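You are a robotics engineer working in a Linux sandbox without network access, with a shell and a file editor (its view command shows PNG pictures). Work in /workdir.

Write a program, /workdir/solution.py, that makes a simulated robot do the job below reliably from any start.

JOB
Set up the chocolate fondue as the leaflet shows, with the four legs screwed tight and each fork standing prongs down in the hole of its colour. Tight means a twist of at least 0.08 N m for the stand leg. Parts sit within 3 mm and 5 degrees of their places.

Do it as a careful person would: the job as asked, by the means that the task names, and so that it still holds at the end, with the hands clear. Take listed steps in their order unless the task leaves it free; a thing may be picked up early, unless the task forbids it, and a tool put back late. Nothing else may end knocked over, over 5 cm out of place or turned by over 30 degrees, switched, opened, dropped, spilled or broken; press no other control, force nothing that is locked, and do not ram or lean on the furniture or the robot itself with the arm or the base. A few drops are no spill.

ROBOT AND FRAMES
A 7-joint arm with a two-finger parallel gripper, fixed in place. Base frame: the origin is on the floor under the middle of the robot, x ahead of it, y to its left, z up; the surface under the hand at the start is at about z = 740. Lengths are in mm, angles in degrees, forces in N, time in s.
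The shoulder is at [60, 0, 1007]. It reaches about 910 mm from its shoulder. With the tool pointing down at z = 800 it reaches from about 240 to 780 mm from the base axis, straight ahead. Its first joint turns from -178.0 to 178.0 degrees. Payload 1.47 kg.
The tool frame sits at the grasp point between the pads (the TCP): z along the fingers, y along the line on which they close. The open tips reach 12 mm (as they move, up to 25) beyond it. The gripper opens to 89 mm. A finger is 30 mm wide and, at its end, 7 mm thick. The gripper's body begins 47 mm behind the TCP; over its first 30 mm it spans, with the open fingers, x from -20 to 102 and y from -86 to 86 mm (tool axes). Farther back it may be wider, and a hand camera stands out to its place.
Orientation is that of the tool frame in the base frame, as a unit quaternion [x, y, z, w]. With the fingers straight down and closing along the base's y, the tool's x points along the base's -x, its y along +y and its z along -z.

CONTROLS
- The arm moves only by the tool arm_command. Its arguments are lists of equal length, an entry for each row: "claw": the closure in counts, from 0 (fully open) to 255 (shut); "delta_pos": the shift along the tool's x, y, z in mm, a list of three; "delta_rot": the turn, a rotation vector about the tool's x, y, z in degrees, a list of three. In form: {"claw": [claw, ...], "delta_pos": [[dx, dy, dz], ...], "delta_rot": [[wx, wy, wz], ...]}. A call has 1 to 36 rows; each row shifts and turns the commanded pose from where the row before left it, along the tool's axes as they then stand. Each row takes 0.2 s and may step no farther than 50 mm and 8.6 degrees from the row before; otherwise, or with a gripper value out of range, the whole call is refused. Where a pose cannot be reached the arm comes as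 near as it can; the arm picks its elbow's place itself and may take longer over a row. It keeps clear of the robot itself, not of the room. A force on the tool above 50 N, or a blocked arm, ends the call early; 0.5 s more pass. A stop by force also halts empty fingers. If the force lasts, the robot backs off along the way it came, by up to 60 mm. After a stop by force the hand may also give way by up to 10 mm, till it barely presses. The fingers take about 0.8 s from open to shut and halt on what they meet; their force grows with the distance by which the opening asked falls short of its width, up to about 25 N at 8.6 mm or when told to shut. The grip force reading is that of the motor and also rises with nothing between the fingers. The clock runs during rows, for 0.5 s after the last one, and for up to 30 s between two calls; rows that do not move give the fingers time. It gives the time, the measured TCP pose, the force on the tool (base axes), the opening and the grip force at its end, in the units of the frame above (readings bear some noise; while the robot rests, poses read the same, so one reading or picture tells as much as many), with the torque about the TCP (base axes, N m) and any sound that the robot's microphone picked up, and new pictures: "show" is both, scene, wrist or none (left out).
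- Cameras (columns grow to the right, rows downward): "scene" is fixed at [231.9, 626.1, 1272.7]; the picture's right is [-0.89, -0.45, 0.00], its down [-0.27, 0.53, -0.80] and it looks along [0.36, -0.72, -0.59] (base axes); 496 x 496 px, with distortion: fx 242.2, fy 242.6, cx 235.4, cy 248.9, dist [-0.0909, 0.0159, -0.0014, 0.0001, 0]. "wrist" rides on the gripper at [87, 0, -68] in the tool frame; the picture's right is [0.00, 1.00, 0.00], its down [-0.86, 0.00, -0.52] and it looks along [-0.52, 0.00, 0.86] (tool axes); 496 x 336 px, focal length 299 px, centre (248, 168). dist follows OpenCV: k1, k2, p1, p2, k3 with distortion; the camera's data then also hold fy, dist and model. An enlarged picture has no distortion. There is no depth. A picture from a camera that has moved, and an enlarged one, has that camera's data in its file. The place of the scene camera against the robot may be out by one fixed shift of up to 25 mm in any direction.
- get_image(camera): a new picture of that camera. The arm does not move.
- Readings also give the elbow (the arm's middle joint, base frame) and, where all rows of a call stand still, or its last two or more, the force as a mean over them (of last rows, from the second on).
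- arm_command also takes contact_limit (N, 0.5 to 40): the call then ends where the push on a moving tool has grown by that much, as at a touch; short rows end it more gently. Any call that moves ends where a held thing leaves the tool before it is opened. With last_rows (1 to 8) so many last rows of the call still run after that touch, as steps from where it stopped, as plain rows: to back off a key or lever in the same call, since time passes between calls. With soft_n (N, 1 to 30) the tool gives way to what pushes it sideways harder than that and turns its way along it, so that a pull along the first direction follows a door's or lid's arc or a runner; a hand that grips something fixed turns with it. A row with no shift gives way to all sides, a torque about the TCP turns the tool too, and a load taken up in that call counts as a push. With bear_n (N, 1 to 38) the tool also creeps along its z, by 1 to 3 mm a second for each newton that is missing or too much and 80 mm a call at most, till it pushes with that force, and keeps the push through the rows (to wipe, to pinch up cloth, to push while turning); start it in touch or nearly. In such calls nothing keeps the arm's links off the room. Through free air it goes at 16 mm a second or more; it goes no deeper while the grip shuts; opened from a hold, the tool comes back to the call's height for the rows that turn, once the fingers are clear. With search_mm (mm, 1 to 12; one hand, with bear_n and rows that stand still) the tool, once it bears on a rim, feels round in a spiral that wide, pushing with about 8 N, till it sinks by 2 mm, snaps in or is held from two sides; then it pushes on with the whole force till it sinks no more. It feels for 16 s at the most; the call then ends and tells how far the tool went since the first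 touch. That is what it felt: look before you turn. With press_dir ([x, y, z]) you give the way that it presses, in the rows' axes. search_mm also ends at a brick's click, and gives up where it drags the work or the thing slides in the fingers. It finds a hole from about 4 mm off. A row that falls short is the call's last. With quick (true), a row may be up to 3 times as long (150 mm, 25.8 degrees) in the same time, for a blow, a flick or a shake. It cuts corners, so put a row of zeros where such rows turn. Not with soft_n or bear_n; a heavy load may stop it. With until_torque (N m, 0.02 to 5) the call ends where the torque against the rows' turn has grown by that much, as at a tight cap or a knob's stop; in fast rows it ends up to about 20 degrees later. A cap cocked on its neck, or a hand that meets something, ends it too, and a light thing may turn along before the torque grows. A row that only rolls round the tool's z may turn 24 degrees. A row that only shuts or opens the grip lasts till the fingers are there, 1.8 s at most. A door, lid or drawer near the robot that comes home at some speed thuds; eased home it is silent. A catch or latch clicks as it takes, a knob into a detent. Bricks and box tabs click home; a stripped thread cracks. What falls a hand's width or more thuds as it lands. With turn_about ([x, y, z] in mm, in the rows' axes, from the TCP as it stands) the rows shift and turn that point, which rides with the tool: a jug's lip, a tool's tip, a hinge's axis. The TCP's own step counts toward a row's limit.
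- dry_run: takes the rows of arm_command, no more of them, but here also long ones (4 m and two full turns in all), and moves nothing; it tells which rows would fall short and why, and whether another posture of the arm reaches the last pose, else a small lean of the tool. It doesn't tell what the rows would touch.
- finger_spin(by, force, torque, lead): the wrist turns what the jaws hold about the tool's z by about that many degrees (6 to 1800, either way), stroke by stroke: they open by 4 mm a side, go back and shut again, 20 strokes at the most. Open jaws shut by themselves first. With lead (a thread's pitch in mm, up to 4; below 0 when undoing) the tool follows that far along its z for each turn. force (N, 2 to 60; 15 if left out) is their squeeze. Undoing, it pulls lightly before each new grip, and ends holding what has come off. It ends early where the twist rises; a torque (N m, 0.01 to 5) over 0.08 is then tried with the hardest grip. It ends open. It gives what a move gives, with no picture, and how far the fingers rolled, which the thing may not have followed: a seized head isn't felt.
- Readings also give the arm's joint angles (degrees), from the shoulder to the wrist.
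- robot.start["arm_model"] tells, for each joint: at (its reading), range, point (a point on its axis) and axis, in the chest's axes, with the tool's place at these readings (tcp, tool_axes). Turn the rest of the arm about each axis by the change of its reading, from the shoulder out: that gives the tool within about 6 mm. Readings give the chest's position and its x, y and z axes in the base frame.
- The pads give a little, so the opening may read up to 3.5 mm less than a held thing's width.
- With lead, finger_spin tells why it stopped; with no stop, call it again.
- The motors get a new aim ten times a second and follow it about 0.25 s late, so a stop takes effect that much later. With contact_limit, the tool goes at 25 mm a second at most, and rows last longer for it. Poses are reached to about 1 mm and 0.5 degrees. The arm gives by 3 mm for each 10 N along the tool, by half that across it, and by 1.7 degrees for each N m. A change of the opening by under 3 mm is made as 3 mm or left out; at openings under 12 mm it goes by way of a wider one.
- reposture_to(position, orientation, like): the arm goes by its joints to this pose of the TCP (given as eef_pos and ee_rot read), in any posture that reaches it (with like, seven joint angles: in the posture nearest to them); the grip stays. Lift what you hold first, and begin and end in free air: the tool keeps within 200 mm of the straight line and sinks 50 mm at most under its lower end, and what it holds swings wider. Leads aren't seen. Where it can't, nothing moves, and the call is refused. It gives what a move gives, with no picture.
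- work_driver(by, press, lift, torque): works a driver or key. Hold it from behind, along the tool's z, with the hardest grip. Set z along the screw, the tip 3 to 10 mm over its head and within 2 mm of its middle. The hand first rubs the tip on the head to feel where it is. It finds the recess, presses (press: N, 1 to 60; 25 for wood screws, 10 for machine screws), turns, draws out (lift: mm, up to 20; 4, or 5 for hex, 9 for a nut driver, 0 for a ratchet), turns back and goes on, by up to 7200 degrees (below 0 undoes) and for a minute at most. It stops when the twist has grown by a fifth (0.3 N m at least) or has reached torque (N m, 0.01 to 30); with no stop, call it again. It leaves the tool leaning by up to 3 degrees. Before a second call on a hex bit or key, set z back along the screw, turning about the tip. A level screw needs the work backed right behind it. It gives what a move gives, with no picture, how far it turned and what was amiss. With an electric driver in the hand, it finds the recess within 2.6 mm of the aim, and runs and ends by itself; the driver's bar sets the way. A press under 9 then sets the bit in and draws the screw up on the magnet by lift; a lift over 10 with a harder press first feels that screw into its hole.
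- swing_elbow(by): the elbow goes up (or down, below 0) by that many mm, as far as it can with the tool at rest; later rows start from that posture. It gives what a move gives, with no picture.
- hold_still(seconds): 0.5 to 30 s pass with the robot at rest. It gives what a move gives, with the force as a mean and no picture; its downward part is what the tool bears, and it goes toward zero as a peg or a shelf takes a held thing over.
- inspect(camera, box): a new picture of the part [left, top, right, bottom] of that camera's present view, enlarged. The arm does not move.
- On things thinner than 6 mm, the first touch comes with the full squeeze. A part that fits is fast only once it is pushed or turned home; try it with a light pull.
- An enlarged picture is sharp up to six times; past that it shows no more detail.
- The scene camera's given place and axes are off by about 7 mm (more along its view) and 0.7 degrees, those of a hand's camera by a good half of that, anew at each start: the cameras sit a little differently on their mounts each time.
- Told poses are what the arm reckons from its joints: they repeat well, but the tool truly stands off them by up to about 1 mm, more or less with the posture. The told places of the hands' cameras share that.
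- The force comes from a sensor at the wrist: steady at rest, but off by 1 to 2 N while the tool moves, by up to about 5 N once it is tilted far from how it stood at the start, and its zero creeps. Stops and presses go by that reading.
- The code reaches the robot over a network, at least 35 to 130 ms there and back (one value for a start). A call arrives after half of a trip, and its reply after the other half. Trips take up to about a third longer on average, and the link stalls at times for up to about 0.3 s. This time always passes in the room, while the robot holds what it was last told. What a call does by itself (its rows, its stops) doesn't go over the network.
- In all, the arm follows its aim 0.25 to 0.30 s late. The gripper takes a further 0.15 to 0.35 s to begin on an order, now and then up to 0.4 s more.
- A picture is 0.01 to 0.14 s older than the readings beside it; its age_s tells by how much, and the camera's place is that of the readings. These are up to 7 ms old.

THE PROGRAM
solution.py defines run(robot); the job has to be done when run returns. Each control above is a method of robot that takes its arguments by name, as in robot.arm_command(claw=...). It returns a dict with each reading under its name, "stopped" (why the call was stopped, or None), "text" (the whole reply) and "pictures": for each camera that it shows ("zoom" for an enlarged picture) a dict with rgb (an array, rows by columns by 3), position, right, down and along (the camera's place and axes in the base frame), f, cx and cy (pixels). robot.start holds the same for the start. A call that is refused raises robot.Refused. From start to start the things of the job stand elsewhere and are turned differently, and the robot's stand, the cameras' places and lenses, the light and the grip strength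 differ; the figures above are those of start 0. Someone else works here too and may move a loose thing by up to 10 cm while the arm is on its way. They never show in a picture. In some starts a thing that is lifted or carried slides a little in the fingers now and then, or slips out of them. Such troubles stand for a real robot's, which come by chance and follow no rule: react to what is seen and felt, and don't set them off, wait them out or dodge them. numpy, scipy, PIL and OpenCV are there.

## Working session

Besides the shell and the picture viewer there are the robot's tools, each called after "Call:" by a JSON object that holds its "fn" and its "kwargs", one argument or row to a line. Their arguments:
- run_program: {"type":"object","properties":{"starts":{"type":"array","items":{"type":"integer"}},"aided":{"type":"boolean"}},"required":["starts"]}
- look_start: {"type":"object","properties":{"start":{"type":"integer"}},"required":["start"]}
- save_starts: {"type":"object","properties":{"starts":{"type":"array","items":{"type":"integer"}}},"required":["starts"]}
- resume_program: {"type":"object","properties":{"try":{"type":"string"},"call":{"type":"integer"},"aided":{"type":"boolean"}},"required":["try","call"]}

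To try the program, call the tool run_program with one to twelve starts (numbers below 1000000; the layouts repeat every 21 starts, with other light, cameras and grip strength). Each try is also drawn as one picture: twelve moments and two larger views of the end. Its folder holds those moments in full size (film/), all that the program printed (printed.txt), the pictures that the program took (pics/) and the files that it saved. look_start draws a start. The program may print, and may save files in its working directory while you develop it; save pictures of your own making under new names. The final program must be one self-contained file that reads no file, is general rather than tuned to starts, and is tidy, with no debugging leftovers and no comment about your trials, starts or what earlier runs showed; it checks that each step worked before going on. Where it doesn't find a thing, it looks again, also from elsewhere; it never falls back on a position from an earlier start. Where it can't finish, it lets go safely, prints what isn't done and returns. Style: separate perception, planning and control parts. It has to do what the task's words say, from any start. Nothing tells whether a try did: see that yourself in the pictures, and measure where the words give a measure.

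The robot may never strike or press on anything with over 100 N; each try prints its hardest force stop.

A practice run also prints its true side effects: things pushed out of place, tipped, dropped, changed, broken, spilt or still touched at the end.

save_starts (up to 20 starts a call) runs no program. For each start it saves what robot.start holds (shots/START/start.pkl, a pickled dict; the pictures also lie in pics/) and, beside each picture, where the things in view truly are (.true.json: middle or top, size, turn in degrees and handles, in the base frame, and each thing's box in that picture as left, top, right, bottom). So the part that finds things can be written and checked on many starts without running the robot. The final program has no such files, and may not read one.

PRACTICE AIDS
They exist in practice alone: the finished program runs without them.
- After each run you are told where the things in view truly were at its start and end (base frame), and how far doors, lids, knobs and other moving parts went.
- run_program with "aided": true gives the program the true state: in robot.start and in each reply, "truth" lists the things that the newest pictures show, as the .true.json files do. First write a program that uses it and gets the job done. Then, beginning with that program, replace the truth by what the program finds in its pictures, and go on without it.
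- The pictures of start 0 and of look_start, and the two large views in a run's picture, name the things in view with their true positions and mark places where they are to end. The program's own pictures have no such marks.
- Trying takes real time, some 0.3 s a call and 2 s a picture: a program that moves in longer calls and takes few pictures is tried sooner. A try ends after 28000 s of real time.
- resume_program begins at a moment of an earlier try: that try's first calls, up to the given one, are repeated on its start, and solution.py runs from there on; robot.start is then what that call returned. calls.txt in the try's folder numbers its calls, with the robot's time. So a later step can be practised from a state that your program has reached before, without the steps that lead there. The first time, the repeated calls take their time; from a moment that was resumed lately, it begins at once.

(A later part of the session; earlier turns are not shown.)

```bash
cd /workdir && cat src/00_base.py src/10_dims.py src/20_vision.py
```

```text
"""Sets up the chocolate fondue: legs, holder, tea light, ring, pot, lid, dishes, forks.

Lengths are in mm and angles in degrees. A pose is a 4 x 4 matrix. A part's frame has its origin
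in the middle of its underside (a fork's at the prong tips) and z along its axis. The board's
frame has x toward the fork blocks and y to the left.
"""
import heapq
import itertools
from contextlib import suppress
from dataclasses import dataclass, field, replace

import cv2
import numpy as np
from scipy.optimize import least_squares, linear_sum_assignment
from scipy.spatial import cKDTree
from scipy.spatial.transform import Rotation

# ======================================================================================
# Geometry
# ======================================================================================

X, Y, Z = np.eye(3)


def unit(v):
    v = np.asarray(v, float)
    return v / np.maximum(np.linalg.norm(v, axis=-1, keepdims=True), 1e-9)


def dot(a, b):
    return np.sum(a * b, axis=-1)


def pose(rotation=np.eye(3), position=np.zeros(3)):
    """A pose, or an array of poses, from rotation matrices and positions."""
    rotation, position = np.asarray(rotation, float), np.asarray(position, float)
    result = np.zeros(np.broadcast_shapes(rotation.shape[:-2], position.shape[:-1]) + (4, 4))
    result[..., :3, :3], result[..., :3, 3], result[..., 3, 3] = rotation, position, 1
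    return result


def shift(x=0.0, y=0.0, z=0.0):
    return pose(position=np.stack(np.broadcast_arrays(x, y, z), -1))


def turn(axis, angle):
    vector = np.multiply.outer(angle, axis)
    matrices = Rotation.from_rotvec(vector.reshape(-1, 3), degrees=True).as_matrix()
    return pose(matrices.reshape(vector.shape + (3,)))


def inverse(t):
    back = np.swapaxes(t[..., :3, :3], -1, -2)
    return pose(back, -(back @ t[..., :3, 3:])[..., 0])


def apply(t, points):
    moved = np.asarray(points, float) @ np.swapaxes(t[..., :3, :3], -1, -2)
    return moved + (t[:3, 3] if t.ndim == 2 else t[..., None, :3, 3])


def frame(z, x, position=np.zeros(3)):
    """The pose with this z axis whose x axis is as near to x as it can be."""
    z = unit(z)
    x = unit(x - z * dot(x, z))
    return pose(np.column_stack([x, np.cross(z, x), z]), position)


def nudge(six):
    """The pose given by three shifts and a rotation vector."""
    return pose(Rotation.from_rotvec(six[3:], degrees=True).as_matrix(), six[:3])


def rotation_vector(t):
    return Rotation.from_matrix(t[:3, :3]).as_rotvec(degrees=True)


def heading(v):
    return np.degrees(np.arctan2(v[1], v[0]))


def direction(angle):
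    return np.stack([np.cos(np.radians(angle)), np.sin(np.radians(angle)), 0 * angle], -1)


def angle_between(a, b):
    return np.degrees(np.arccos(np.clip(dot(unit(a), unit(b)), -1, 1)))


def wrap(angle, period=360):
    return (angle + period / 2) % period - period / 2


def distance(a, b):
    """The level distance between the origins of two poses."""
    return np.linalg.norm(a[..., :2, 3] - b[..., :2, 3], axis=-1)


def is_near(a, b, length, angle):
    miss = inverse(a) @ b
    return np.linalg.norm(miss[:3, 3]) < length and np.linalg.norm(rotation_vector(miss)) < angle


def blend(a, b, share):
    """The pose that lies this share of the way from a to b."""
    rotation = a @ nudge(np.r_[0, 0, 0, share * rotation_vector(inverse(a) @ b)])
    return pose(rotation[:3, :3], a[:3, 3] + share * (b[:3, 3] - a[:3, 3]))


def steps(a, b, length, angle):
    """Poses from a (left out) to b, no farther apart than this length and angle."""
    count = max(np.linalg.norm(b[:3, 3] - a[:3, 3]) / length,
                np.linalg.norm(rotation_vector(inverse(a) @ b)) / angle, 1)
    count = int(np.ceil(count))
    return [blend(a, b, (i + 1) / count) for i in range(count)]


def grid(*axes):
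    return [a.ravel() for a in np.meshgrid(*axes, indexing="ij")]


def span(limit, step):
    """Values from -limit to limit, zero among them."""
    count = int(limit / step)
    return step * np.arange(-count, count + 1.0)


class Trouble(Exception):
    """A step did not go as planned."""


class Missing(Trouble):
    """A part is not where it was last seen."""

    def __init__(self, part):
        super().__init__(f"the {part.kind.name} is not where it was")
        self.part = part


# ======================================================================================
# Dimensions of the hand and of the parts
# ======================================================================================

TABLE = 740.0
FULL_OPENING = 88.9
RELEASE = 9.0           # how much wider than a part the fingers open to let it go
CAMERA_IN_TOOL = frame([-0.517, 0, 0.856], Y, [86.5, 0, -67.4])

BOARD_HALF = (90.0, 172.0)
BOARD_TOP = 22.0
BLOCK_TOP = 84.0
BLOCK_X, BLOCK_Y = (60.5, 86.5), (67.0, 169.0)
STUDS = [(40.0, 40.0), (40.0, -40.0), (-40.0, 40.0), (-40.0, -40.0)]
STUD_TOP = 30.0
DISH_SEATS = [(17.7, 126.7), (17.7, -126.7), (-52.5, 126.7), (-52.5, -126.7)]
HOLES = [(73.5, side * y) for side in (1, -1) for y in (84.2, 118.3, 152.4)]

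MAT_END = -450.0

LEG_SHOULDER = 70.0
THREAD_PITCH, THREAD_LENGTH = 1.0, 4.0
FORK_REST_HEIGHT = 24.0


def tip_depth(opening):
    """How far the finger tips reach beyond the TCP: they swing forward as they close."""
    return np.sqrt(55.0 ** 2 - (35.5 - (FULL_OPENING - opening) / 2) ** 2) - 30.0


def finger_boxes(opening):
    """The fingers as boxes (low corner, high corner) in the tool frame."""
    y, tip = opening / 2, tip_depth(opening)
    swing = 0.13 * opening
    one = np.array([[[-15, y, tip - 40], [15, y + 7, tip]],
                    [[-8, y, tip - 42], [8, y + 14, tip - 8]],
                    [[-14, y - 1, tip - 53], [14, y + 17, tip - 40]],
                    [[-14, y * 0.6, tip - 72], [14, y + 27, tip - 50]],
                    [[-8, y * 0.6, tip - 76 - swing], [8, y + 53 - swing, tip - 55]]])
    other = one.copy()
    other[:, :, 1] = -one[:, ::-1, 1]
    return np.concatenate([one, other])


BODY_BOXES = np.array([[[-22, -52, -80], [25, 52, -47]],
                       [[-30, -52, -120], [31, 52, -80]],
                       [[-38, -48, -185], [38, 48, -120]],
                       [[-57, -18, -122], [-30, 18, -81]],
                       [[30, -8, -128], [80, 8, -88]],
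                       [[72, -22, -102], [103, 22, -64]]], float)


def corners(boxes):
    pick = np.array(list(itertools.product((0, 1), repeat=3)))
    return boxes[:, pick, np.arange(3)]


# ======================================================================================
# Perception: pictures, outlines and how they are matched
# ======================================================================================


def sample(image, uv):
    """The image's values at these (fractional) pixels."""
    flat = np.nan_to_num(uv).reshape(-1, 2).astype(np.float32)
    width = 4096
    padded = np.zeros((-(-len(flat) // width) * width, 2), np.float32)
    padded[:len(flat)] = flat
    values = cv2.remap(image, padded.reshape(-1, width, 2), None, cv2.INTER_LINEAR)
    return values.reshape((-1,) + image.shape[2:])[:len(flat)].reshape(uv.shape[:-1] + image.shape[2:])


def edge_field(tone, blur):
    """The cosine and sine of twice the direction in which the colour changes at sharp edges.

    The size is near 1 at any clear edge, and near 0 on plain surfaces and in soft shadows.
    """
    detail = cv2.GaussianBlur(tone, (0, 0), blur) - cv2.GaussianBlur(tone, (0, 0), 2.5 * blur)
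    gx = cv2.Sobel(detail, cv2.CV_32F, 1, 0) * blur / 8
    gy = cv2.Sobel(detail, cv2.CV_32F, 0, 1) * blur / 8
    xx, yy, xy = (gx * gx).mean(2), (gy * gy).mean(2), (gx * gy).mean(2)
    nearby = cv2.dilate(xx + yy, np.ones((2 * round(1.5 * blur) + 1,) * 2))
    return np.dstack([xx - yy, 2 * xy]) / (0.7 * (xx + yy) + 0.3 * nearby + (0.02 / blur ** 0.7) ** 2)[..., None]


class View:
    """A picture of the hand camera, with the camera's pose and the part that the fingers hide."""

    def __init__(self, picture, mount, tool, opening):
        self.rgb = np.asarray(picture["rgb"])[..., :3].astype(np.float32)
        self.tone = np.log(self.rgb + 10)
        axes = np.column_stack([picture[k] for k in ("right", "down", "along")])
        self.told = pose(Rotation.from_matrix(axes).as_matrix(), picture["position"])
        self.f, self.centre = picture["f"], np.array([picture["cx"], picture["cy"]]) - 0.5
        self.tool, self.opening = tool, opening
        self.fields = {}
        self.mount(mount)

    def mount(self, correction):
        """Applies the correction of the camera's told pose, None while it is not known."""
        self.camera = self.told if correction is None else self.told @ correction
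        self.eye = self.camera[:3, 3]
        margin = 5.0 if correction is None else 1.2
        self.clear = np.zeros(self.rgb.shape[:2], np.float32)
        self.clear[2:-2, 2:-2] = 1
        for box in corners(finger_boxes(self.opening) + [[-margin], [margin]]):
            self.hide(apply(self.tool, box))

    def hide(self, points):
        """Leaves out of all matching what lies behind a convex thing with these points."""
        points = points[self.depth(points) > 15]
        if len(points) > 3:
            cv2.fillConvexPoly(self.clear, cv2.convexHull(self.project(points).astype(np.int32)), 0)

    def cover(self, points):
        """The same for a thing of any shape, with points all over its surface."""
        marks = np.zeros_like(self.clear)
        uv = self.project(points[self.depth(points) > 15]).round().astype(int)
        uv = uv[np.all((uv >= 0) & (uv < marks.shape[::-1]), axis=1)]
        marks[uv[:, 1], uv[:, 0]] = 1
        size = 2 * round(2.2 * self.f / max(np.median(self.depth(points)), 50)) + 1
        self.clear *= 1 - cv2.dilate(marks, cv2.getStructuringElement(cv2.MORPH_ELLIPSE, (size, size)))

    def depth(self, points):
        return (points - self.eye) @ self.camera[:3, 2]

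    def project(self, points):
        local = (points - self.eye) @ self.camera[:3, :3]
        return local[..., :2] / np.maximum(local[..., 2:], 1e-3) * self.f + self.centre

    def ground(self, uv, height):
        """The points at this height that these pixels show."""
        uv = np.asarray(uv, float)
        rays = np.concatenate([(uv - self.centre) / self.f, np.ones_like(uv[..., :1])], -1)
        rays = rays @ self.camera[:3, :3].T
        return self.eye + rays * (height - self.eye[2]) / np.minimum(rays[..., 2:], -0.3)

    def sees(self, uv):
        return sample(self.clear, uv) > 0.99

    def field(self, blur):
        blur = round(max(blur, 1.0) * 2) / 2
        if blur not in self.fields:
            self.fields[blur] = edge_field(self.tone, blur)
        return self.fields[blur]

    def colours(self, points):
        uv = self.project(points)
        return sample(self.rgb, uv)[self.sees(uv)]


class Outline:
    """The edges by which a thing shows in a picture, in its own frame.

    A row holds a point on an axis, the axis, a radius, an angle round the axis, a kind and a
    taper. Rims and lines are fixed on the thing; sides and ends make up the silhouette of a round
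    body and depend on where it is seen from.
    """

    RIM, SIDE, TOP, BOTTOM, LINE = range(5)

    def __init__(self):
        self.rows = np.zeros((0, 13))

    def _add(self, kind, at, heights, radii, angles, taper=0.0):
        heights, radii, angles, kind, taper = (a.ravel() for a in np.broadcast_arrays(heights, radii, angles, kind, taper))
        centres = apply(at, np.outer(heights, Z))
        axes = np.tile(np.r_[at[:3, 2], at[:3, 0]], (len(heights), 1))
        rows = np.column_stack([centres, axes, radii, np.radians(angles), kind, taper])
        self.rows = np.vstack([self.rows, rows])
        return self

    def rim(self, height, radius, count=36, at=np.eye(4)):
        return self._add(self.RIM, at, height, radius, np.arange(count) * 360 / count)

    def sides(self, heights, radii, count=12, at=np.eye(4)):
        radii = np.broadcast_to(radii, 2)
        return self._add(self.SIDE, at, np.linspace(*heights, count)[:, None], np.linspace(*radii, count)[:, None],
                         [0, 180], np.diff(radii) / np.diff(heights))

    def end(self, height, radius, top, count=7, at=np.eye(4), angles=(30, 150)):
        return self._add(self.TOP if top else self.BOTTOM, at, height, radius, np.linspace(*angles, count))

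    def line(self, a, b, count):
        a, b = np.asarray(a, float), np.asarray(b, float)
        at = frame(b - a, np.cross(b - a, [0.1, 0.2, 1.0]), a)
        return self._add(self.LINE, at, np.linalg.norm(b - a) * (np.arange(count) + 0.5) / count, 0, 0)

    def edges(self, poses, eye):
        """Points and tangents of the edges, and which of them can show."""
        rotation = np.swapaxes(poses[..., :3, :3], -1, -2)
        centre = self.rows[:, :3] @ rotation + poses[..., None, :3, 3]
        axis, fixed = self.rows[:, 3:6] @ rotation, self.rows[:, 6:9] @ rotation
        radius, angle, kind, taper = self.rows[:, 9:].T
        sight = centre - eye
        along = dot(sight, axis)
        across = sight - axis * along[..., None]
        lean = np.minimum(radius / np.maximum(np.linalg.norm(across, axis=-1), 1e-6), 1)
        sign = (kind == self.TOP) * 1.0 - (kind == self.BOTTOM)
        side, rim = kind == self.SIDE, kind == self.RIM
        toward = np.where(rim[:, None], fixed, -unit(across))
        share = np.where(side, lean, np.sin(angle) * np.where(sign == 0, 1, sign * np.sign(along)))
        sideways = np.where(side, np.sqrt(1 - lean ** 2), 1) * np.cos(angle)
        radial = toward * share[..., None] + np.cross(toward, axis) * sideways[..., None]
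        tangent = np.where((side | (kind == self.LINE))[:, None], axis + taper[:, None] * radial, np.cross(axis, radial))
        shows = ~((side | (sign * along > 0)) & (lean > 0.6))
        return centre + radial * radius[:, None], tangent, shows

    def in_picture(self, poses, view):
        """Pixels and normals of the edges, their mm per pixel, and which are in view."""
        points, tangents, shows = self.edges(poses, view.eye)
        uv = view.project(points)
        normals = unit((view.project(points + 0.1 * tangents) - uv)[..., ::-1] * [1, -1])
        return uv, normals, view.depth(points) / view.f, shows & view.sees(uv)


def doubled(normals):
    """Normals of edges, in the form that an edge field has."""
    nx, ny = normals[..., 0], normals[..., 1]
    return np.stack([nx * nx - ny * ny, 2 * nx * ny], -1)


def score(views, outline, poses, blur=1.0, least=0.75):
    """How well the outline at these poses matches the views; blur is in mm.

    An outline of which less than the share `least` is in view is marked down.
    """
    batch = 30000 // len(outline.rows)
    if poses.ndim == 3 and len(poses) > batch:
        return np.concatenate([score(views, outline, poses[i:i + batch], blur, least)
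                               for i in range(0, len(poses), batch)])
    total, count = 0.0, 0.0
    for view in views:
        uv, normals, scale, seen = outline.in_picture(poses, view)
        values = sample(view.field(min(blur / max(np.median(scale), 0.05), 8)), uv)
        total = total + np.sum(dot(values, doubled(normals)) * seen, -1)
        count = count + seen.sum(-1)
    return total / np.maximum(count, max(least * len(outline.rows), 1))


def nearest_edges(view, outline, at, reach):
    """For each point of the outline, the best edge in the picture within reach (mm) of it."""
    uv, normals, scale, seen = outline.in_picture(at, view)
    reach = np.maximum(reach / np.maximum(scale, 0.02), 2.0)
    offsets = np.linspace(-1, 1, 33)
    line = uv[:, None] + normals[:, None] * (reach[:, None] * offsets)[..., None]
    tangents = normals[:, None, ::-1] * [1, -1]
    step = normals[:, None] * np.maximum(reach / 10, 0.8)[:, None, None]
    change = np.mean([sample(view.tone, line + k * tangents + step) - sample(view.tone, line + k * tangents - step)
                      for k in (-2, -1, 0, 1, 2)], axis=0)
    strength = np.sqrt(np.mean(change ** 2, -1))
    peak = (strength[:, 1:-1] >= strength[:, :-2]) & (strength[:, 1:-1] > strength[:, 2:])
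    merit = peak * np.sqrt(np.maximum(strength[:, 1:-1], 0)) * np.exp(-offsets[1:-1] ** 2)
    best, index = merit.argmax(1) + 1, np.arange(len(uv))
    before, top, after = (strength[index, best + k] for k in (-1, 0, 1))
    fraction = np.clip(0.5 * (before - after) / np.minimum(before - 2 * top + after, -1e-6), -0.5, 0.5)
    found = uv + normals * (reach * (offsets[best] + fraction / 16))[:, None]
    usable = seen & (merit.max(1) > 0) & view.sees(line[:, 0]) & view.sees(line[:, -1])
    return found, normals, scale, usable * np.clip(top / 0.2, 0, 1)


def refine(views, outline, place, spread, reaches):
    """The parameters for which the outline at place(parameters, view) lies on the views' edges.

    spread tells how far from zero each parameter is expected to be; 0 keeps it there.
    """
    spread = np.asarray(spread, float)
    free = spread > 0

    def expand(scaled):
        parameters = np.zeros(len(spread))
        parameters[free] = scaled * spread[free]
        return parameters

    def residuals(scaled, matches, width):
        parts = []
        for view, (found, normals, scale, weight) in zip(views, matches):
            points = outline.edges(place(expand(scaled), view), view.eye)[0]
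            miss = dot(view.project(points) - found, normals) * scale / width
            parts.append(np.sqrt(weight * np.log1p(miss ** 2)) * np.sign(miss))
        return np.concatenate(parts + [scaled])

    scaled = np.zeros(free.sum())
    for reach in reaches:
        matches = [nearest_edges(v, outline, place(expand(scaled), v), reach) for v in views]
        scaled = least_squares(residuals, scaled, args=(matches, reach / 4), max_nfev=8).x
    return expand(scaled)


def fit(views, outline, start, spread, axes=None, reaches=(3, 2, 1.2, 0.8)):
    """The pose near start at which the outline fits best.

    spread is given along and about the axes of the pose `axes`: the room's, at the thing's
    origin, unless given.
    """
    axes = pose(position=start[:3, 3]) if axes is None else axes
    rest = inverse(axes) @ start
    return axes @ nudge(refine(views, outline, lambda p, _: axes @ nudge(p) @ rest, spread, reaches)) @ rest


def around(start, along, across, yaws=(0,), pivot=np.zeros(3)):
    """Poses near start: shifted along and across its axis on the level, and turned about the pivot."""
    dx, dy, yaw = grid(along, across, yaws)
    centre = pose(position=apply(start, pivot)) @ turn(Z, heading(start[:3, 2]))
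    return centre @ shift(dx, dy) @ turn(Z, yaw) @ inverse(centre) @ start


def best_of(views, outline, poses, blur=1.5):
    return poses[np.argmax(score(views, outline, poses, blur))]


class TopView:
    """A view redrawn as seen from straight above, true to scale in the plane at one height."""

    def __init__(self, view, height, cell):
        rows, columns = view.rgb.shape[:2]
        seen = view.ground([[0, 0], [columns, 0], [0, rows], [columns, rows]], height)[:, :2]
        low, high = np.clip([seen.min(0) - 20, seen.max(0) + 20], view.eye[:2] - 500, view.eye[:2] + 500)
        self.x, self.y = np.meshgrid(*(np.arange(a, b + 8 * cell, cell) for a, b in zip(low, high)))
        uv = view.project(np.dstack([self.x, self.y, np.full_like(self.x, height)]))
        valid = cv2.erode(view.sees(uv).astype(np.float32), np.ones((5, 5)))
        self.cell, self.rgb = cell, sample(view.rgb, uv)
        self.edges = edge_field(np.log(self.rgb + 10), 1.0) * valid[..., None]

    def gather(self, image, points, weights=1.0):
        """For each cell, the weighted mean of the image at these points round it."""
        cells = np.round(points[:, :2] / self.cell).astype(int)
        low, high = np.minimum(cells.min(0), 0), np.maximum(cells.max(0), 0)
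        kernel = np.zeros((high - low + 1)[::-1], np.float32)
        np.add.at(kernel, tuple((cells - low).T[::-1]), weights / len(cells))
        return cv2.filter2D(image, -1, kernel, anchor=tuple(map(int, -low)), borderType=cv2.BORDER_CONSTANT)


def scan(view, outline, patches, rest, height, yaws, threshold, cell=1.8):
    """Poses at which a thing with this outline and these colour patches may lie, the best first.

    rest is its pose when it is at the room's x = y = 0 and not turned, height that of its edges.
    """
    top = TopView(view, height, cell)
    centred = shift(*-apply(rest, outline.rows[:, :3].mean(0))[:2]) @ rest
    masks = [test(top.rgb).astype(np.float32) for _, test in patches]
    best, best_yaw = np.full(top.x.shape, -1.0), np.zeros(top.x.shape)
    for yaw in yaws:
        at = turn(Z, yaw) @ centred
        points, tangents, _ = outline.edges(at, 1e5 * Z)
        level = np.abs(points[:, 2] - height) < 10
        weights = doubled(unit(np.cross(tangents[level], Z)))
        match = sum(top.gather(top.edges[..., i], points[level], weights[:, i]) for i in (0, 1))
        for mask, (spots, _) in zip(masks, patches):
            match *= np.minimum(top.gather(mask, apply(at, spots)) / 0.7, 1)
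        best_yaw[match > best] = yaw
        best = np.maximum(best, match)
    peaks = np.argwhere((best > threshold) & (best >= cv2.dilate(best, np.ones((13, 13)))))
    peaks = sorted(map(tuple, peaks), key=lambda p: -best[p])
    return [shift(top.x[p], top.y[p]) @ turn(Z, best_yaw[p]) @ centred for p in peaks]
```

```bash
cd /workdir && cat src/22_parts.py src/25_board.py
```

```text
# ======================================================================================
# Perception: what the parts look like
# ======================================================================================


def revolve(profile, at=np.eye(4), pitch=3.5):
    """Points on the surface swept by a line of (radius, height) pairs turning about z."""
    points = []
    for (r0, z0), (r1, z1) in zip(profile, profile[1:]):
        for share in np.linspace(0, 1, int(np.hypot(r1 - r0, z1 - z0) / pitch) + 2):
            radius, count = r0 + share * (r1 - r0), int(2 * np.pi * max(r0, r1) / pitch) + 4
            points.append(radius * direction(np.arange(count) * 360 / count) + Z * (z0 + share * (z1 - z0)))
    return apply(at, np.vstack(points))


def circle(radius, height):
    return radius * direction(np.arange(0, 360, 20.0)) + Z * height


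def strip(heights, offsets=(0,)):
    """Points along a rod's axis, and to either side of it as it lies."""
    height, offset = grid(heights, offsets)
    return np.outer(height, Z) + np.outer(offset, Y)


def is_orange(rgb):
    return (rgb[..., 0] > 1.5 * rgb[..., 1] + 3) & (rgb[..., 0] > 1.8 * rgb[..., 2] + 3)


def is_yellowish(rgb):
    return (rgb[..., 1] > 1.25 * rgb[..., 2] + 5) & (rgb[..., 0] > 0.95 * rgb[..., 1]) & (rgb[..., 0] < 1.9 * rgb[..., 1])


def is_plain(rgb):
    return np.ptp(rgb, axis=-1) < 0.25 * rgb.max(-1) + 10


def is_white(rgb):
    return is_plain(rgb) & (rgb.mean(-1) > 110)


def is_dark(rgb):
    return is_plain(rgb) & (rgb.mean(-1) < 120)


def is_vivid(rgb):
    return np.ptp(rgb, axis=-1) > 0.35 * rgb.max(-1) + 10


def is_dyed(rgb):
    return is_vivid(rgb) | (rgb.min(-1) > 115)


def is_not(test):
    return lambda rgb: ~test(rgb)


@dataclass
class Rest:
    """A way in which a part can rest, and how to scan for it."""

    pose: np.ndarray
    height: float           # of its clearest edges
    yaws: tuple = (0,)
    cue: Outline = None     # what to scan for, if not the part's outline and patches
    patches: list = None


@dataclass(eq=False)
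class Kind:
    """What parts of one kind have in common."""

    name: str
    count: int
    surface: np.ndarray     # points on it
    outline: Outline
    patches: list           # (points on it, test of their colour)
    rests: list
    bright: tuple = None    # points on it that are much brighter than other points on it
    sure: float = 0.5       # the likeness in a wide view that needs no closer look
    on_end: Outline = None  # its outline when it stands upright, if more of it shows then

    def __post_init__(self):
        self.box = np.array([self.surface.min(0), self.surface.max(0)])
        self.middle = self.box.mean(0)

    def outline_at(self, poses):
        return self.on_end if self.on_end and upright(poses.reshape(-1, 4, 4)[0]) else self.outline


def lying(height, slope):
    """The pose of a rod that lies along x with its origin at this height."""
    return shift(z=TABLE + height) @ turn(Y, 90 - slope)


STANDING = shift(z=TABLE)
ANY_TURN = np.arange(0, 360, 5.0)
POT_HANDLE = shift(52, 0, 44) @ turn(Y, 85)
HANDLE_PATCH = [(strip(np.arange(104, 168, 4), (-2.5, 2.5)), is_dyed)]
HANDLE_CUE = Outline().sides((102, 168), 6.0, 16)
IN_RACK = lying(FORK_REST_HEIGHT, 0)

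LEG = Kind(
    "leg", 4, revolve([(11.2, 0), (11.2, 9), (8, 13.4), (8, 70), (3.3, 70), (3.3, 79.5)]),
    Outline().sides((1.5, 8), 11.25, 5).sides((9.7, 12.7), (10.7, 8.35), 3).sides((16, 68), 7.82, 10)
    .sides((71.5, 76.5), 3.35, 4).end(79.4, 2.3, True, 5).end(0, 11.25, False, 9).end(70.2, 7.82, True, 9),
    [(strip(np.arange(3, 68, 4), (-3, 3)), is_dark)],
    [Rest(lying(11.7, -3), 10, ANY_TURN), Rest(STANDING, 5, cue=Outline().rim(5, 11.5), patches=[(circle(9, 5), is_dark)])],
    bright=(strip([72.5, 74.5, 76.5], (-1.8, 0, 1.8)), strip([50, 56, 62, 66], (-4, 0, 4))), sure=1.0,
    on_end=Outline().sides((1.5, 8), 11.25, 3).sides((16, 68), 7.82, 10).end(0, 11.25, False, 7).end(9, 11.25, False, 9)
    .rim(70.2, 7.82, 24).rim(77.9, 3.35, 12).rim(79.5, 1.8, 8))
HOLDER = Kind(
    "tea light holder", 1, revolve([(23.5, 0), (23.5, 15.6), (19.5, 15.6)]),
    Outline().rim(15.6, 23.47).rim(15.6, 20.7).sides((2, 14), 23.5, 2).end(0, 23.3, False),
    [(circle(21.5, 16), is_yellowish), (circle(8, 12), is_yellowish)],
    [Rest(STANDING, 16)])
TEA_LIGHT = Kind(
    "tea light", 1, revolve([(19.2, 0), (19.2, 18), (0, 18)]),
    Outline().rim(18, 19.2, 48),
    [(circle(12, 16), is_white), (circle(5, 16), is_white)],
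    [Rest(STANDING, 18)])
RING = Kind(
    "ring", 1, np.vstack([revolve([(68, 9.5), (68, 13.5), (44, 13.5)]), revolve([(56, 0), (57, 0)])]),
    Outline().rim(13.7, 68.2, 72).rim(12.9, 43.25, 48),
    [(circle(56, 13.5), is_dark)],
    [Rest(STANDING, 13.5)])
POT = Kind(
    "pot", 1, np.vstack([revolve([(38, 0), (53, 18), (52.4, 62), (48.8, 62), (48.8, 20), (35, 5)]),
                         revolve([(9, 0), (11, 62), (0, 66)], POT_HANDLE)]),
    Outline().rim(61.2, 52.35, 48).rim(61.2, 48.85, 48).sides((8, 58), (9.0, 11.5), 16, POT_HANDLE),
    [(circle(50.6, 62), is_not(is_plain)), (circle(25, 55), is_not(is_orange)),
     (apply(POT_HANDLE, strip(np.arange(10, 60, 5), (-4, 4))), is_orange)],
    [Rest(STANDING, 62, cue=Outline().rim(62, 52.4, 48).rim(62, 48.85, 48), patches=[(circle(25, 55), is_not(is_orange))])])
LID = Kind(
    "lid", 1, revolve([(47, 0), (53.3, 7), (53.3, 9), (8, 20), (13.1, 28), (13.1, 36), (9, 40), (0, 40)]),
    Outline().rim(7.4, 53.35, 72).rim(40.1, 9.05, 18).end(28, 13.1, False, 9, angles=(0, 180)),
    [(circle(40, 12), is_orange), (circle(25, 16), is_orange)],
    [Rest(STANDING, 7)])
DISH = Kind(
    "dish", 4, revolve([(27.7, 0), (27.7, 32), (24.2, 32), (24.2, 4)]),
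    Outline().rim(32, 27.75, 48).rim(32, 25.3, 24),
    [(circle(26, 32), is_white), (circle(10, 28), is_plain)],
    [Rest(STANDING, 32)])
FORK = Kind(
    "fork", 6, revolve([(3.5, 0), (3.5, 20), (2, 25), (2, 100), (6, 100), (6, 170)]),
    Outline().sides((105, 160), 6.0, 16).sides((28, 96), 1.6, 10).sides((3, 17), 3.3, 4)
    .end(99.7, 4.6, False, 7).end(169.3, 3.6, True, 7).sides((163, 168), (5.7, 4.0), 3),
    HANDLE_PATCH + [(strip([103, 105], (-2.5, 2.5)), is_dyed), (strip([165, 167], (-2, 2)), is_dyed),
                    (strip(np.arange(25, 96, 4), (-5, 0, 5)), is_not(is_vivid))],
    [Rest(IN_RACK, FORK_REST_HEIGHT, ANY_TURN[:36], HANDLE_CUE, HANDLE_PATCH),
     Rest(lying(1, 2.2), 6, ANY_TURN[:36], HANDLE_CUE, HANDLE_PATCH)],
    bright=(strip(np.arange(104, 150, 5), (-3, 3)), strip(np.arange(104, 150, 5), (-11, 11))), sure=0.45)
KINDS = [POT, LID, RING, DISH, HOLDER, TEA_LIGHT, FORK, LEG]


def merit(views, kind, poses, blur):
    """The score of a part's outline at these poses, marked down where its colours are wrong."""
    result = score(views, kind.outline_at(poses), poses, blur)
    for points, test in kind.patches:
        pixels = [v.project(apply(poses, points)) for v in views]
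        seen = [v.sees(uv) for v, uv in zip(views, pixels)]
        right = sum((test(sample(v.rgb, uv)) & s).sum(-1) for v, uv, s in zip(views, pixels, seen))
        result = result * np.clip((right + 0.5) / (0.7 * sum(s.sum(-1) for s in seen) + 0.5), 0.1, 1)
    if kind.bright:
        light, dark = (np.mean([sample(v.tone, v.project(apply(poses, p))) for v in views], axis=0) for p in kind.bright)
        hidden = ~np.any([v.sees(v.project(apply(poses, kind.bright[0]))) for v in views], axis=0)
        brighter = np.clip(0.3 + 1.2 * (light - dark.mean(-2, keepdims=True)).max(-1), 0.3, 1)
        result = result * np.where(hidden, 0.75, brighter).mean(-1)
    return result


def showing(views, outline, at, least=0.6):
    """Those of the views that show most of the outline."""
    return [v for v in views if outline.in_picture(at, v)[3].mean() >= least]


def likeness(views, kind, at, blur=0.8):
    """How sure it is, from 0 to 1, that the views show a part of this kind at this pose."""
    views = showing(views, kind.outline_at(at), at)
    return float(merit(views, kind, at, blur)) if views else 0.0


def upright(at):
    return at[2, 2] > 0.9


def pivot_of(kind, at):
    """The middle of what a part is best known by."""
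    return np.zeros(3) if upright(at) else 135 * Z if kind is FORK else kind.middle


def first_guess(views, kind, start):
    """The pose near a scan's hit that also tells which way the part points."""
    if not upright(start):
        along, yaws = (span(21, 3), span(10, 5)) if kind is LEG else (span(36, 3), span(2, 2))
        poses = around(start, along, span(3, 3), np.r_[yaws, yaws + 180], pivot_of(kind, start))
    elif kind is POT:
        poses = around(start, [0], [0], np.arange(0, 360, 1.5))
    else:
        poses = around(start, span(3, 1.5), span(3, 1.5))
    return poses[np.argmax(merit(views, kind, poses, 1.5))]


def nearby(kind, start, limit, step):
    """Poses within limit of start in which a part can rest: shifted and turned on its support only."""
    turns = not upright(start) or kind is POT
    return around(start, span(limit + step * turns, step), span(limit, step), span(turns * (step + limit / 2), step),
                  pivot_of(kind, start))


def settle(views, kind, start, limit):
    """The pose of a part that rests within limit of start."""
    poses = nearby(kind, start, limit, 1.5)
    at = poses[np.argmax(merit(views, kind, poses, 1.2))]
    return best_of(views, kind.outline_at(at), nearby(kind, at, 1, 0.5), 0.5)


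def pinpoint(views, kind, start, limit):
    """The same to a fraction of a pixel, by the outline alone, and how well that matches."""
    outline, poses = kind.outline_at(start), nearby(kind, start, limit, 1.5)
    best = poses[np.argsort(-score(views, outline, poses, 1.2))[:4]]
    at = best_of(views, outline, np.concatenate([nearby(kind, t, 1, 0.5) for t in best]), 0.6)
    fine = fit(views, outline, at, [0.5, 0.5, 0, 0, 0, 0.5 * (not upright(at) or kind is POT)], reaches=(0.8, 0.6))
    matches = score(views, outline, np.array([at, fine]), 0.6)
    return (fine, matches[1]) if matches[1] > matches[0] - 0.03 else (at, matches[0])


def measured(view, kind, start, limit):
    """The same from one close view. A rod that lies may be farther off along its axis, or the other way round."""
    at, match = pinpoint([view], kind, start, limit)
    for yaw, trust in () if upright(start) else ((0, 1.0), (180, 0.7)):
        poses = around(start, span(30, 2), span(limit, 1.5), yaw + span(9, 3), pivot_of(kind, start))
        other, better = pinpoint([view], kind, best_of([view], kind.outline, poses), 3)
        if trust * better > match:
            at, match = other, better
    return at, match


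def vouched(views, kind, at):
    """The mean likeness of a part in all views that show it: they agree only at its true height."""
    sure = [likeness([v], kind, settle([v], kind, at, 1.5)) for v in showing(views, kind.outline, at, 0.7)]
    return sum(sure) / (len(sure) + 0.2)


def colour_of(view, kind, at):
    colours = view.colours(apply(at, kind.patches[0][0]))
    return np.median(colours, axis=0) if len(colours) else np.zeros(3)


def socket_outline():
    """The four sockets under the ring, as far as they show from a low angle."""
    outline = Outline()
    for x, y in STUDS:
        outline.sides((0.7, 8), 7.5, 6, shift(x, y)).end(0, 7.5, False, 13, shift(x, y), (10, 170))
    return outline


SOCKETS = socket_outline()
RING_FROM_LOW = Outline().rim(13.6, 68.1, 72).rim(13.2, 43.8, 48).end(9.3, 68.1, False, 24, angles=(20, 160)).sides((10, 13), 68.2, 3)
RING_TURNS = np.arange(0, 90, 0.5)


def socket_matches(view, at):
    """How well a view from a low angle shows the sockets of the ring at this pose, for each of the ring's turns."""
    def shifted(start, limit):
        across = pose(view.camera[:3, :3], at[:3, 3])
        return across @ shift(*grid(span(limit, 0.5), span(limit, 0.5))) @ inverse(across) @ start

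    def radius_of_sight(height):
        share = (at[2, 3] + height - points[..., 2:]) / (view.eye[2] - points[..., 2:])
        return np.linalg.norm((points + (view.eye - points) * share - at[:3, 3])[..., :2], axis=-1)

    at = best_of([view], RING_FROM_LOW, shifted(at, 5), 0.7)
    poses = shifted(at, 0.5)[:, None] @ turn(Z, RING_TURNS)
    uv, normals, scale, seen = SOCKETS.in_picture(poses, view)
    points = SOCKETS.edges(poses, view.eye)[0]
    radii = radius_of_sight(9), radius_of_sight(13.5)
    seen &= (np.minimum(*radii) > 69) | (np.maximum(*radii) < 42.5)
    values = dot(sample(view.field(0.6 / np.median(scale)), uv), doubled(normals))
    return np.max(np.sum(values * seen, -1) / np.maximum(seen.sum(-1), 20), axis=0)


def best_turn(matches):
    """The ring's turn that matches best, and by how much it beats all quite different ones."""
    best = RING_TURNS[np.argmax(matches)]
    return best, matches.max() - matches[np.abs(wrap(RING_TURNS - best, 90)) > 8].max()


def as_gripped(view, kind, at):
    """The pose of a part that the fingers have closed on, and which still rests on its support."""
    outline, poses = kind.outline_at(at), around(at, span(3, 0.75), span(3, 0.75))
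    near = poses[np.argmax(score([view], outline, poses, 1.0, least=0.3) * (1 - 0.03 * distance(poses, at)))]
    return fit([view], outline, near, [1, 1, 0, 0, 0, 0.5 * (not upright(at))], reaches=(1.5, 1, 0.7))


def in_hand(view, kind, at):
    """The pose of a held part that was at this one, and may have slid or swung between the pads since.

    Its distance from the camera shows only faintly, so it is taken to have crept straight down
    unless the picture clearly says otherwise.
    """
    def match(poses, blur):
        return score([view], outline, poses, blur, least=0.3)

    def best(downs, acrosses, swings, spread):
        down, across, swing = grid(downs, acrosses, swings)
        poses = pads @ shift(down, across) @ turn(Z, swing) @ inverse(pads) @ at
        doubt = 0.006 * np.abs(down) + 0.02 * np.abs(across) + 0.008 * np.abs(swing)
        return fit([view], outline, poses[np.argmax(match(poses, 1.2) * (1 - doubt))], spread, pads, (2, 1.5, 1, 0.7))

    pads = frame(view.tool[:3, 1], -Z, apply(view.tool, 15 * Z))
    outline, sag = kind.outline_at(at), {LEG: 0.3, FORK: 0.3, POT: 1.0}.get(kind, 0)
    crept = best(np.arange(-1, 4.1, 1), [0], [0], [1, 0, 1, 0, sag, 0])
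    slid = best(np.arange(-6, 18.1, 1.5), span(9, 1.5), span(16, 2), [1, 0.1, 0.5, 0, sag, 1])
    return slid if match(slid, 0.8) > 1.2 * match(crept, 0.8) + 0.05 else crept


POT_MOUTH = Outline().rim(61.2, 52.35, 96).rim(61.2, 48.85, 96)


def under_lid(view, at):
    """The pose of the pot, by the part of its mouth that shows beside the lid above it."""
    poses = around(at, span(3, 0.5), span(3, 0.5))
    near = poses[np.argmax(score([view], POT_MOUTH, poses, 1.0, least=0.1) * (1 - 0.03 * distance(poses, at)))]
    found = fit([view], POT_MOUTH, near, [1, 1, 0, 0, 0, 0], reaches=(1.5, 1, 0.7))
    return found if score([view], POT_MOUTH, found, 0.8, least=0.1) > 0.4 else at


FORK_IN_HOLE = (Outline().sides((105, 160), 6.0, 16).sides((68, 96), 1.6, 6).end(99.7, 4.6, False, 7)
                .end(169.3, 3.6, True, 7).sides((163, 168), (5.7, 4.0), 3))


def on_seat(views, kind, at):
    """The pose of a part that was put down at this one, which it may have missed, and how sure that is."""
    if kind is FORK:
        x, y, z = grid(span(6, 0.5), span(6, 0.5), span(6, 2))
        outline, poses, spread = FORK_IN_HOLE, at @ shift(z=z) @ turn(X, x) @ turn(Y, y), [0.3, 0.3, 1, 1, 1, 0]
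    else:
        outline, poses, spread = kind.outline_at(at), shift(*grid(span(5, 1), span(5, 1), span(8, 1))) @ at, [1, 1, 1, 1, 1, kind is POT]
    found = best_of(views, outline, poses, 1.0)
    if kind is POT:
        found = best_of(views, outline, found @ turn(Z, span(30, 0.5)), 1.0)
    found = fit(views, outline, found, spread, reaches=(2, 1.2, 0.8))
    return found, float(score(views, outline, found, 0.8))

# ======================================================================================
# Perception: the board, the camera's calibration and the furniture
# ======================================================================================


def board_outline():
    outline = Outline()
    hx, hy = BOARD_HALF
    for side in (1, -1):
        outline.line([-hx + 8, side * hy, BOARD_TOP - 1], [BLOCK_X[0] - 10, side * hy, BOARD_TOP - 1], 14)
    outline.line([-hx, -hy + 8, BOARD_TOP - 1], [-hx, hy - 8, BOARD_TOP - 1], 30)
    outline.line([hx, -50, BOARD_TOP - 1], [hx, 50, BOARD_TOP - 1], 10)
    outline.rim(BOARD_TOP - 0.5, 25.0, 24)
    for x, y in DISH_SEATS:
        outline.rim(BOARD_TOP - 0.5, 28.8, 20, shift(x, y))
    for x, y in HOLES:
        outline.rim(BLOCK_TOP, 11.0, 16, shift(x, y))
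    return outline


def board_marks():
    """The board's sharpest edges: the rings round the holes, the stud tips and the middle seat."""
    outline = Outline().rim(BOARD_TOP - 0.3, 25.2, 48)
    for x, y in HOLES:
        outline.rim(BLOCK_TOP, 10.95, 28, shift(x, y)).rim(BLOCK_TOP, 6.0, 14, shift(x, y))
    for x, y in STUDS:
        outline.rim(STUD_TOP, 2.05, 8, shift(x, y))
    return outline


def board_signs():
    """The marks, and the dish seats: some of these show wherever a part is put on the board."""
    outline = board_marks()
    for x, y in DISH_SEATS:
        outline.rim(BOARD_TOP - 0.3, 28.6, 48, shift(x, y))
    return outline


BOARD_OUTLINE, BOARD_MARKS, BOARD_SIGNS = board_outline(), board_marks(), board_signs()
LANDMARKS = np.array([[x, y, height] for places, height in ((HOLES, BLOCK_TOP), (STUDS, STUD_TOP), (DISH_SEATS, BOARD_TOP))
                      for x, y in places])


def find_board(view):
    """The board's rough pose if this view shows it, else None."""
    found = scan(view, BOARD_OUTLINE, [], shift(z=TABLE), TABLE + BOARD_TOP, np.arange(0, 360, 3.0), 0.15, 2.5)[:4]
    found = [t @ turn(Z, half) for t in found for half in (0, 180)]
    found = [best_of([view], BOARD_OUTLINE, around(t, span(8, 2), span(8, 2), span(3, 1)), 2) for t in found]
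    merits = [score([view], BOARD_OUTLINE, t, 2, least=0.8) for t in found]
    return found[np.argmax(merits)] if found and max(merits) > 0.3 else None


def calibrate(views, outline, mount, board, limit):
    """Better values for the correction of the camera's told pose and for the board's pose.

    The outline is found in each view by itself, within limit of where it should be. Then both
    are chosen so that the views agree. A shift of a whole view counts less than a misfit within
    it, since the arm stands a little off its told pose.
    """
    def alone(view):
        middle = outline.rows[outline.in_picture(board, view)[3], :3].mean(0)
        at = board
        for reach, blur in ((limit, limit / 5), (limit / 4, limit / 10)):
            poses = around(at, span(reach, blur), span(reach, blur), span(limit / 6, 1), middle)
            at = best_of([view], outline, (shift(z=span(limit, limit / 2))[:, None] @ poses).reshape(-1, 4, 4), blur)
        return fit([view], outline, at, [2, 2, 4, 0.5, 0.5, 0.5], reaches=limit / np.array([4, 6, 8]))

    def mismatch(scaled):
        parameters, misses = scaled * spread, [scaled]
        for view, marks, uv in finds:
            at = view.camera @ inverse(view.told @ mount @ nudge(parameters[:6])) @ board @ nudge(parameters[6:])
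            miss = (view.project(apply(at, marks)) - uv) * view.depth(board[:3, 3]) / view.f
            misses += [(miss - miss.mean(0)).ravel() / 0.25, miss.mean(0) / 0.4]
        return np.concatenate(misses)

    spread, finds = np.array([4, 4, 8, 0.5, 0.5, 0.5, 10, 10, 0.4, 0, 0, 2]), []
    board = shift(z=TABLE - board[2, 3]) @ board
    for view in views:
        view.mount(mount)
        if outline.in_picture(board, view)[3].sum() > 60:
            at = alone(view)
            marks = LANDMARKS[view.sees(view.project(apply(at, LANDMARKS)))]
            finds.append((view, marks, view.project(apply(at, marks))))
    solved = least_squares(mismatch, np.zeros(12), loss="soft_l1", f_scale=1.5).x * spread
    return mount @ nudge(solved[:6]), board @ nudge(solved[6:])


def track_board(view, board):
    """The board's pose as a view from near by shows it; None if it is not there any more."""
    seen = BOARD_SIGNS.in_picture(board, view)[3].sum()
    if seen < 50:
        return board
    near = best_of([view], BOARD_SIGNS, around(board, span(5, 1), span(5, 1), span(1.5 * (seen > 300), 0.5)), 1.0)
    if score([view], BOARD_SIGNS, near, 1.0, least=0) < score([view], BOARD_SIGNS, board, 1.0, least=0) + 0.08:
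        near = board
    near = fit([view], BOARD_SIGNS, near, [0.3, 0.3, 0, 0, 0, 0.03], reaches=(1.5, 1.0))
    return near if score([view], BOARD_SIGNS, near, 1.0, least=0) > 0.2 else None


def hole_colours(views, board):
    """The colour of the ring round each fork hole."""
    ring = 8.5 * direction(np.arange(0, 360, 20.0))
    return [np.median(np.vstack([v.colours(apply(board, ring + [x, y, BLOCK_TOP])) for v in views]), axis=0)
            for x, y in HOLES]


def tint(rgb):
    """A colour's hue as a unit vector, which shrinks to nothing for white: the same in any light."""
    red, green, blue = np.sqrt(rgb / max(np.max(rgb), 1))
    chroma = np.array([red - (green + blue) / 2, 0.866 * (green - blue)])
    return chroma / max(np.linalg.norm(chroma), 0.15)


def fork_for(hole, forks, colours):
    """Which of the forks belongs in this hole, given the colours of all holes; None if none does."""
    unlike = np.array([[np.linalg.norm(tint(fork.colour) - tint(colour)) for colour in colours] for fork in forks])
    pairs = zip(*linear_sum_assignment(unlike.reshape(-1, len(colours)) ** 2))
    return next((forks[i] for i, j in pairs if j == hole and unlike[i, j] < 0.8), None)


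@dataclass
class Fixture:
    """Something that stands beside the board and has to be kept clear of."""

    outline: Outline
    near: tuple             # where to look for it, in the board's frame
    boxes: list             # (pose, low corner, high corner) in its own frame


LEAN = turn(Y, 30)
LEAFLET = Fixture(
    Outline().line([0, -205, 4], [0, 205, 4], 30).line([5, 212, 13], [60, 212, 108], 10)
    .line([5, -212, 13], [60, -212, 108], 10),
    (120, 260), [(shift(), [0, -215, 0], [300, 215, 5]), (LEAN, [-2, -215, 0], [2, 215, 305])])
CARD_STAND = Fixture(
    Outline().line([0, -205, 3], [0, 205, 3], 30).line([5, 210, 3], [60, 210, 3], 8).line([5, -210, 3], [60, -210, 3], 8),
    (230, -170), [(shift(), [0, -215, 0], [200, 900, 5]), (shift(), [12, -215, 0], [22, 215, 270])])
TUBE_RACK = Fixture(
    Outline().line([5, 0, 30], [125, 0, 30], 14).line([0, 5, 30], [0, 120, 30], 10).line([130, 5, 30], [130, 120, 30], 10),
    (-140, 480), [(shift(), [-5, -5, 0], [135, 300, 36]), (shift(), [10, 15, 0], [130, 300, 165])])
TABLE_EDGE = Fixture(
    Outline().line([0, -350, 0], [0, 350, 0], 40),
    (-320, 0), [(shift(), [-500, -900, -40], [0, 900, -30])])
FIXTURES = [LEAFLET, CARD_STAND, TUBE_RACK, TABLE_EDGE]

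BOARD_BOXES = [(shift(), [-BOARD_HALF[0], -BOARD_HALF[1], 0], [*BOARD_HALF, BOARD_TOP]),
               (shift(), [BLOCK_X[0], BLOCK_Y[0], BOARD_TOP], [BLOCK_X[1], BLOCK_Y[1], BLOCK_TOP]),
               (shift(), [BLOCK_X[0], -BLOCK_Y[1], BOARD_TOP], [BLOCK_X[1], -BLOCK_Y[0], BLOCK_TOP])]
RACK_BOXES = [(shift(), [38, -28, 0], [160, 28, 9]), (shift(), [38, -28, 0], [48, 28, 27]),
              (shift(), [150, -28, 0], [160, 28, 27])]


def find_fixture(views, fixture, board):
    at = board @ shift(*fixture.near)
    for along, across, yaws, blur in ((span(50, 3), span(48, 8), span(4, 2), 4), (span(4, 1), span(30, 2), span(2, 1), 2)):
        dx, dy, yaw = grid(along, across, yaws)
        at = best_of(views, fixture.outline, at @ shift(dx, dy) @ turn(Z, yaw), blur)
    return at


# ======================================================================================
# Perception: the scene as it is known
# ======================================================================================


def box_points(at, low, high):
    """Points on the top and the sides of a box; large boxes get fewer."""
    size = np.subtract(high, low)
    pitch = 4 if size.max() < 200 else 8 if size.max() < 800 else 200
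    x, y, z = grid(*(np.linspace(a, b, int((b - a) / pitch) + 2) for a, b in zip(low, high)))
    outside = np.isin(x, (low[0], high[0])) | np.isin(y, (low[1], high[1])) | (z == high[2])
    return apply(at, np.column_stack([x, y, z])[outside])


@dataclass(eq=False)
class Part:
    kind: Kind
    at: np.ndarray
    colour: np.ndarray = None
    floor: float = TABLE    # the height of what it rests on while it is loose
    placed: bool = False
    moves: int = 0          # how often it was put down on the table to be taken anew
    keyed: bool = False     # whether it is known how a ring's sockets are turned

    @property
    def middle(self):
        return apply(self.at, self.kind.middle)

    @property
    def points(self):
        return apply(self.at, self.kind.surface)


def overlap(a, b):
    """Whether two parts would be in each other's way; the large ones overhang their feet."""
    if np.linalg.norm(a.middle - b.middle) > 200:
        return False
    cores = [apply(p.at, np.outer(np.linspace(0.1, 0.9, 25) * p.kind.box[1, 2], Z))[:, :2] for p in (a, b)]
    radii = [min(p.kind.box[1, 1], 8 if p.kind is LEG else 99) for p in (a, b)]
    return np.linalg.norm(cores[0][:, None] - cores[1], axis=-1).min() < sum(radii) - (14 if max(radii) > 40 else 3)


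def footprint(at, boxes):
    """What a fixed thing covers of the table: that is its first box."""
    return inverse(at), np.array(boxes[0][1:])[:, :2]


class Scene:
    """The board, the fixtures and the parts."""

    BOARD_POINTS = np.vstack([box_points(*box) for box in BOARD_BOXES])

    def __init__(self, board):
        self.board, self.hole_colours = board, None
        self.parts, self.footprints, self.racks, self.solid = [], [], [], np.zeros((0, 3))
        self.failed_grasps = []

    def add_boxes(self, at, boxes):
        self.solid = np.vstack([self.solid] + [box_points(at @ t, low, high) for t, low, high in boxes])
        (self.racks if boxes is RACK_BOXES else self.footprints).append(footprint(at, boxes))

    def add(self, part):
        self.parts.append(part)
        if part.kind is FORK and abs(part.middle[2] - part.floor - FORK_REST_HEIGHT) < 3:
            self.add_boxes(shift(*part.at[:2, 3], TABLE) @ turn(Z, heading(part.at[:3, 2])), RACK_BOXES)

    def move_board(self, board):
        for part in self.parts:
            if part.placed:
                part.at = board @ inverse(self.board) @ part.at
        self.board = board

    def is_open(self, point, margin, racks=True):
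        """Whether this point lies over the bare table, this far from its edge and all fixed things."""
        for back, (low, high) in [footprint(self.board, BOARD_BOXES)] + self.footprints + (self.racks if racks else []):
            local = apply(back, point)[:2]
            if np.all((local > low - margin) & (local < high + margin)):
                return False
        return True

    def has_room_for(self, part, shares=(0.2, 0.7)):
        """Whether a loose part can lie so, judging by the points at these shares of its length."""
        spots = apply(part.at, np.outer(shares, part.kind.box[1, 2] * Z))
        if part.floor > TABLE:
            supported = np.all(np.abs(apply(inverse(self.board), spots)[:, :2]) < BOARD_HALF)
        else:
            racked = part.kind is FORK and spots[0, 2] > TABLE + FORK_REST_HEIGHT - 3
            supported = all(self.is_open(spot, 6, not racked) for spot in spots)
        return (supported and np.linalg.norm((part.middle - SHOULDER)[:2]) < 930
                and not any(overlap(part, other) for other in self.parts))

    def obstacles(self, without=None):
        return np.vstack([self.solid, apply(self.board, self.BOARD_POINTS)]
                         + [p.points for p in self.parts if p is not without])

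    def lacks(self, kind):
        return kind.count - sum(p.kind is kind for p in self.parts)

    def loose(self, kind):
        return [p for p in self.parts if p.kind is kind and not p.placed]


def find_parts(views, kind, scene, floors=(TABLE,), least=0.15):
    """(likeness, part) for further parts of this kind that the views show resting at these heights, the surest first."""
    found = []
    for view, rest, floor in itertools.product(views, kind.rests, floors):
        if floor > TABLE and rest.pose is IN_RACK:
            continue
        starts = scan(view, rest.cue or kind.outline, rest.patches or kind.patches, shift(z=floor - TABLE) @ rest.pose,
                      floor + rest.height, rest.yaws, 0.12)
        for start in [at for at in starts if scene.has_room_for(Part(kind, at, floor=floor), [0.7])][:3 + 2 * kind.count]:
            at = first_guess([view], kind, start)
            if merit([view], kind, at, 1.5) > 0.5 * least:
                at = settle([view], kind, at, 1.5 if upright(at) else 3)
                sureness = vouched(views, kind, at) if kind is FORK else likeness([view], kind, at)
                usual = rest is kind.rests[0] and floor == TABLE
                found.append((sureness * (1 if usual else 0.75), Part(kind, at, colour_of(view, kind, at), floor)))
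    kept = []
    for sureness, part in sorted(found, key=lambda pair: -pair[0]):
        if sureness > least and scene.has_room_for(part) and not any(overlap(part, other) for _, other in kept):
            kept.append((sureness, part))
    return kept
```

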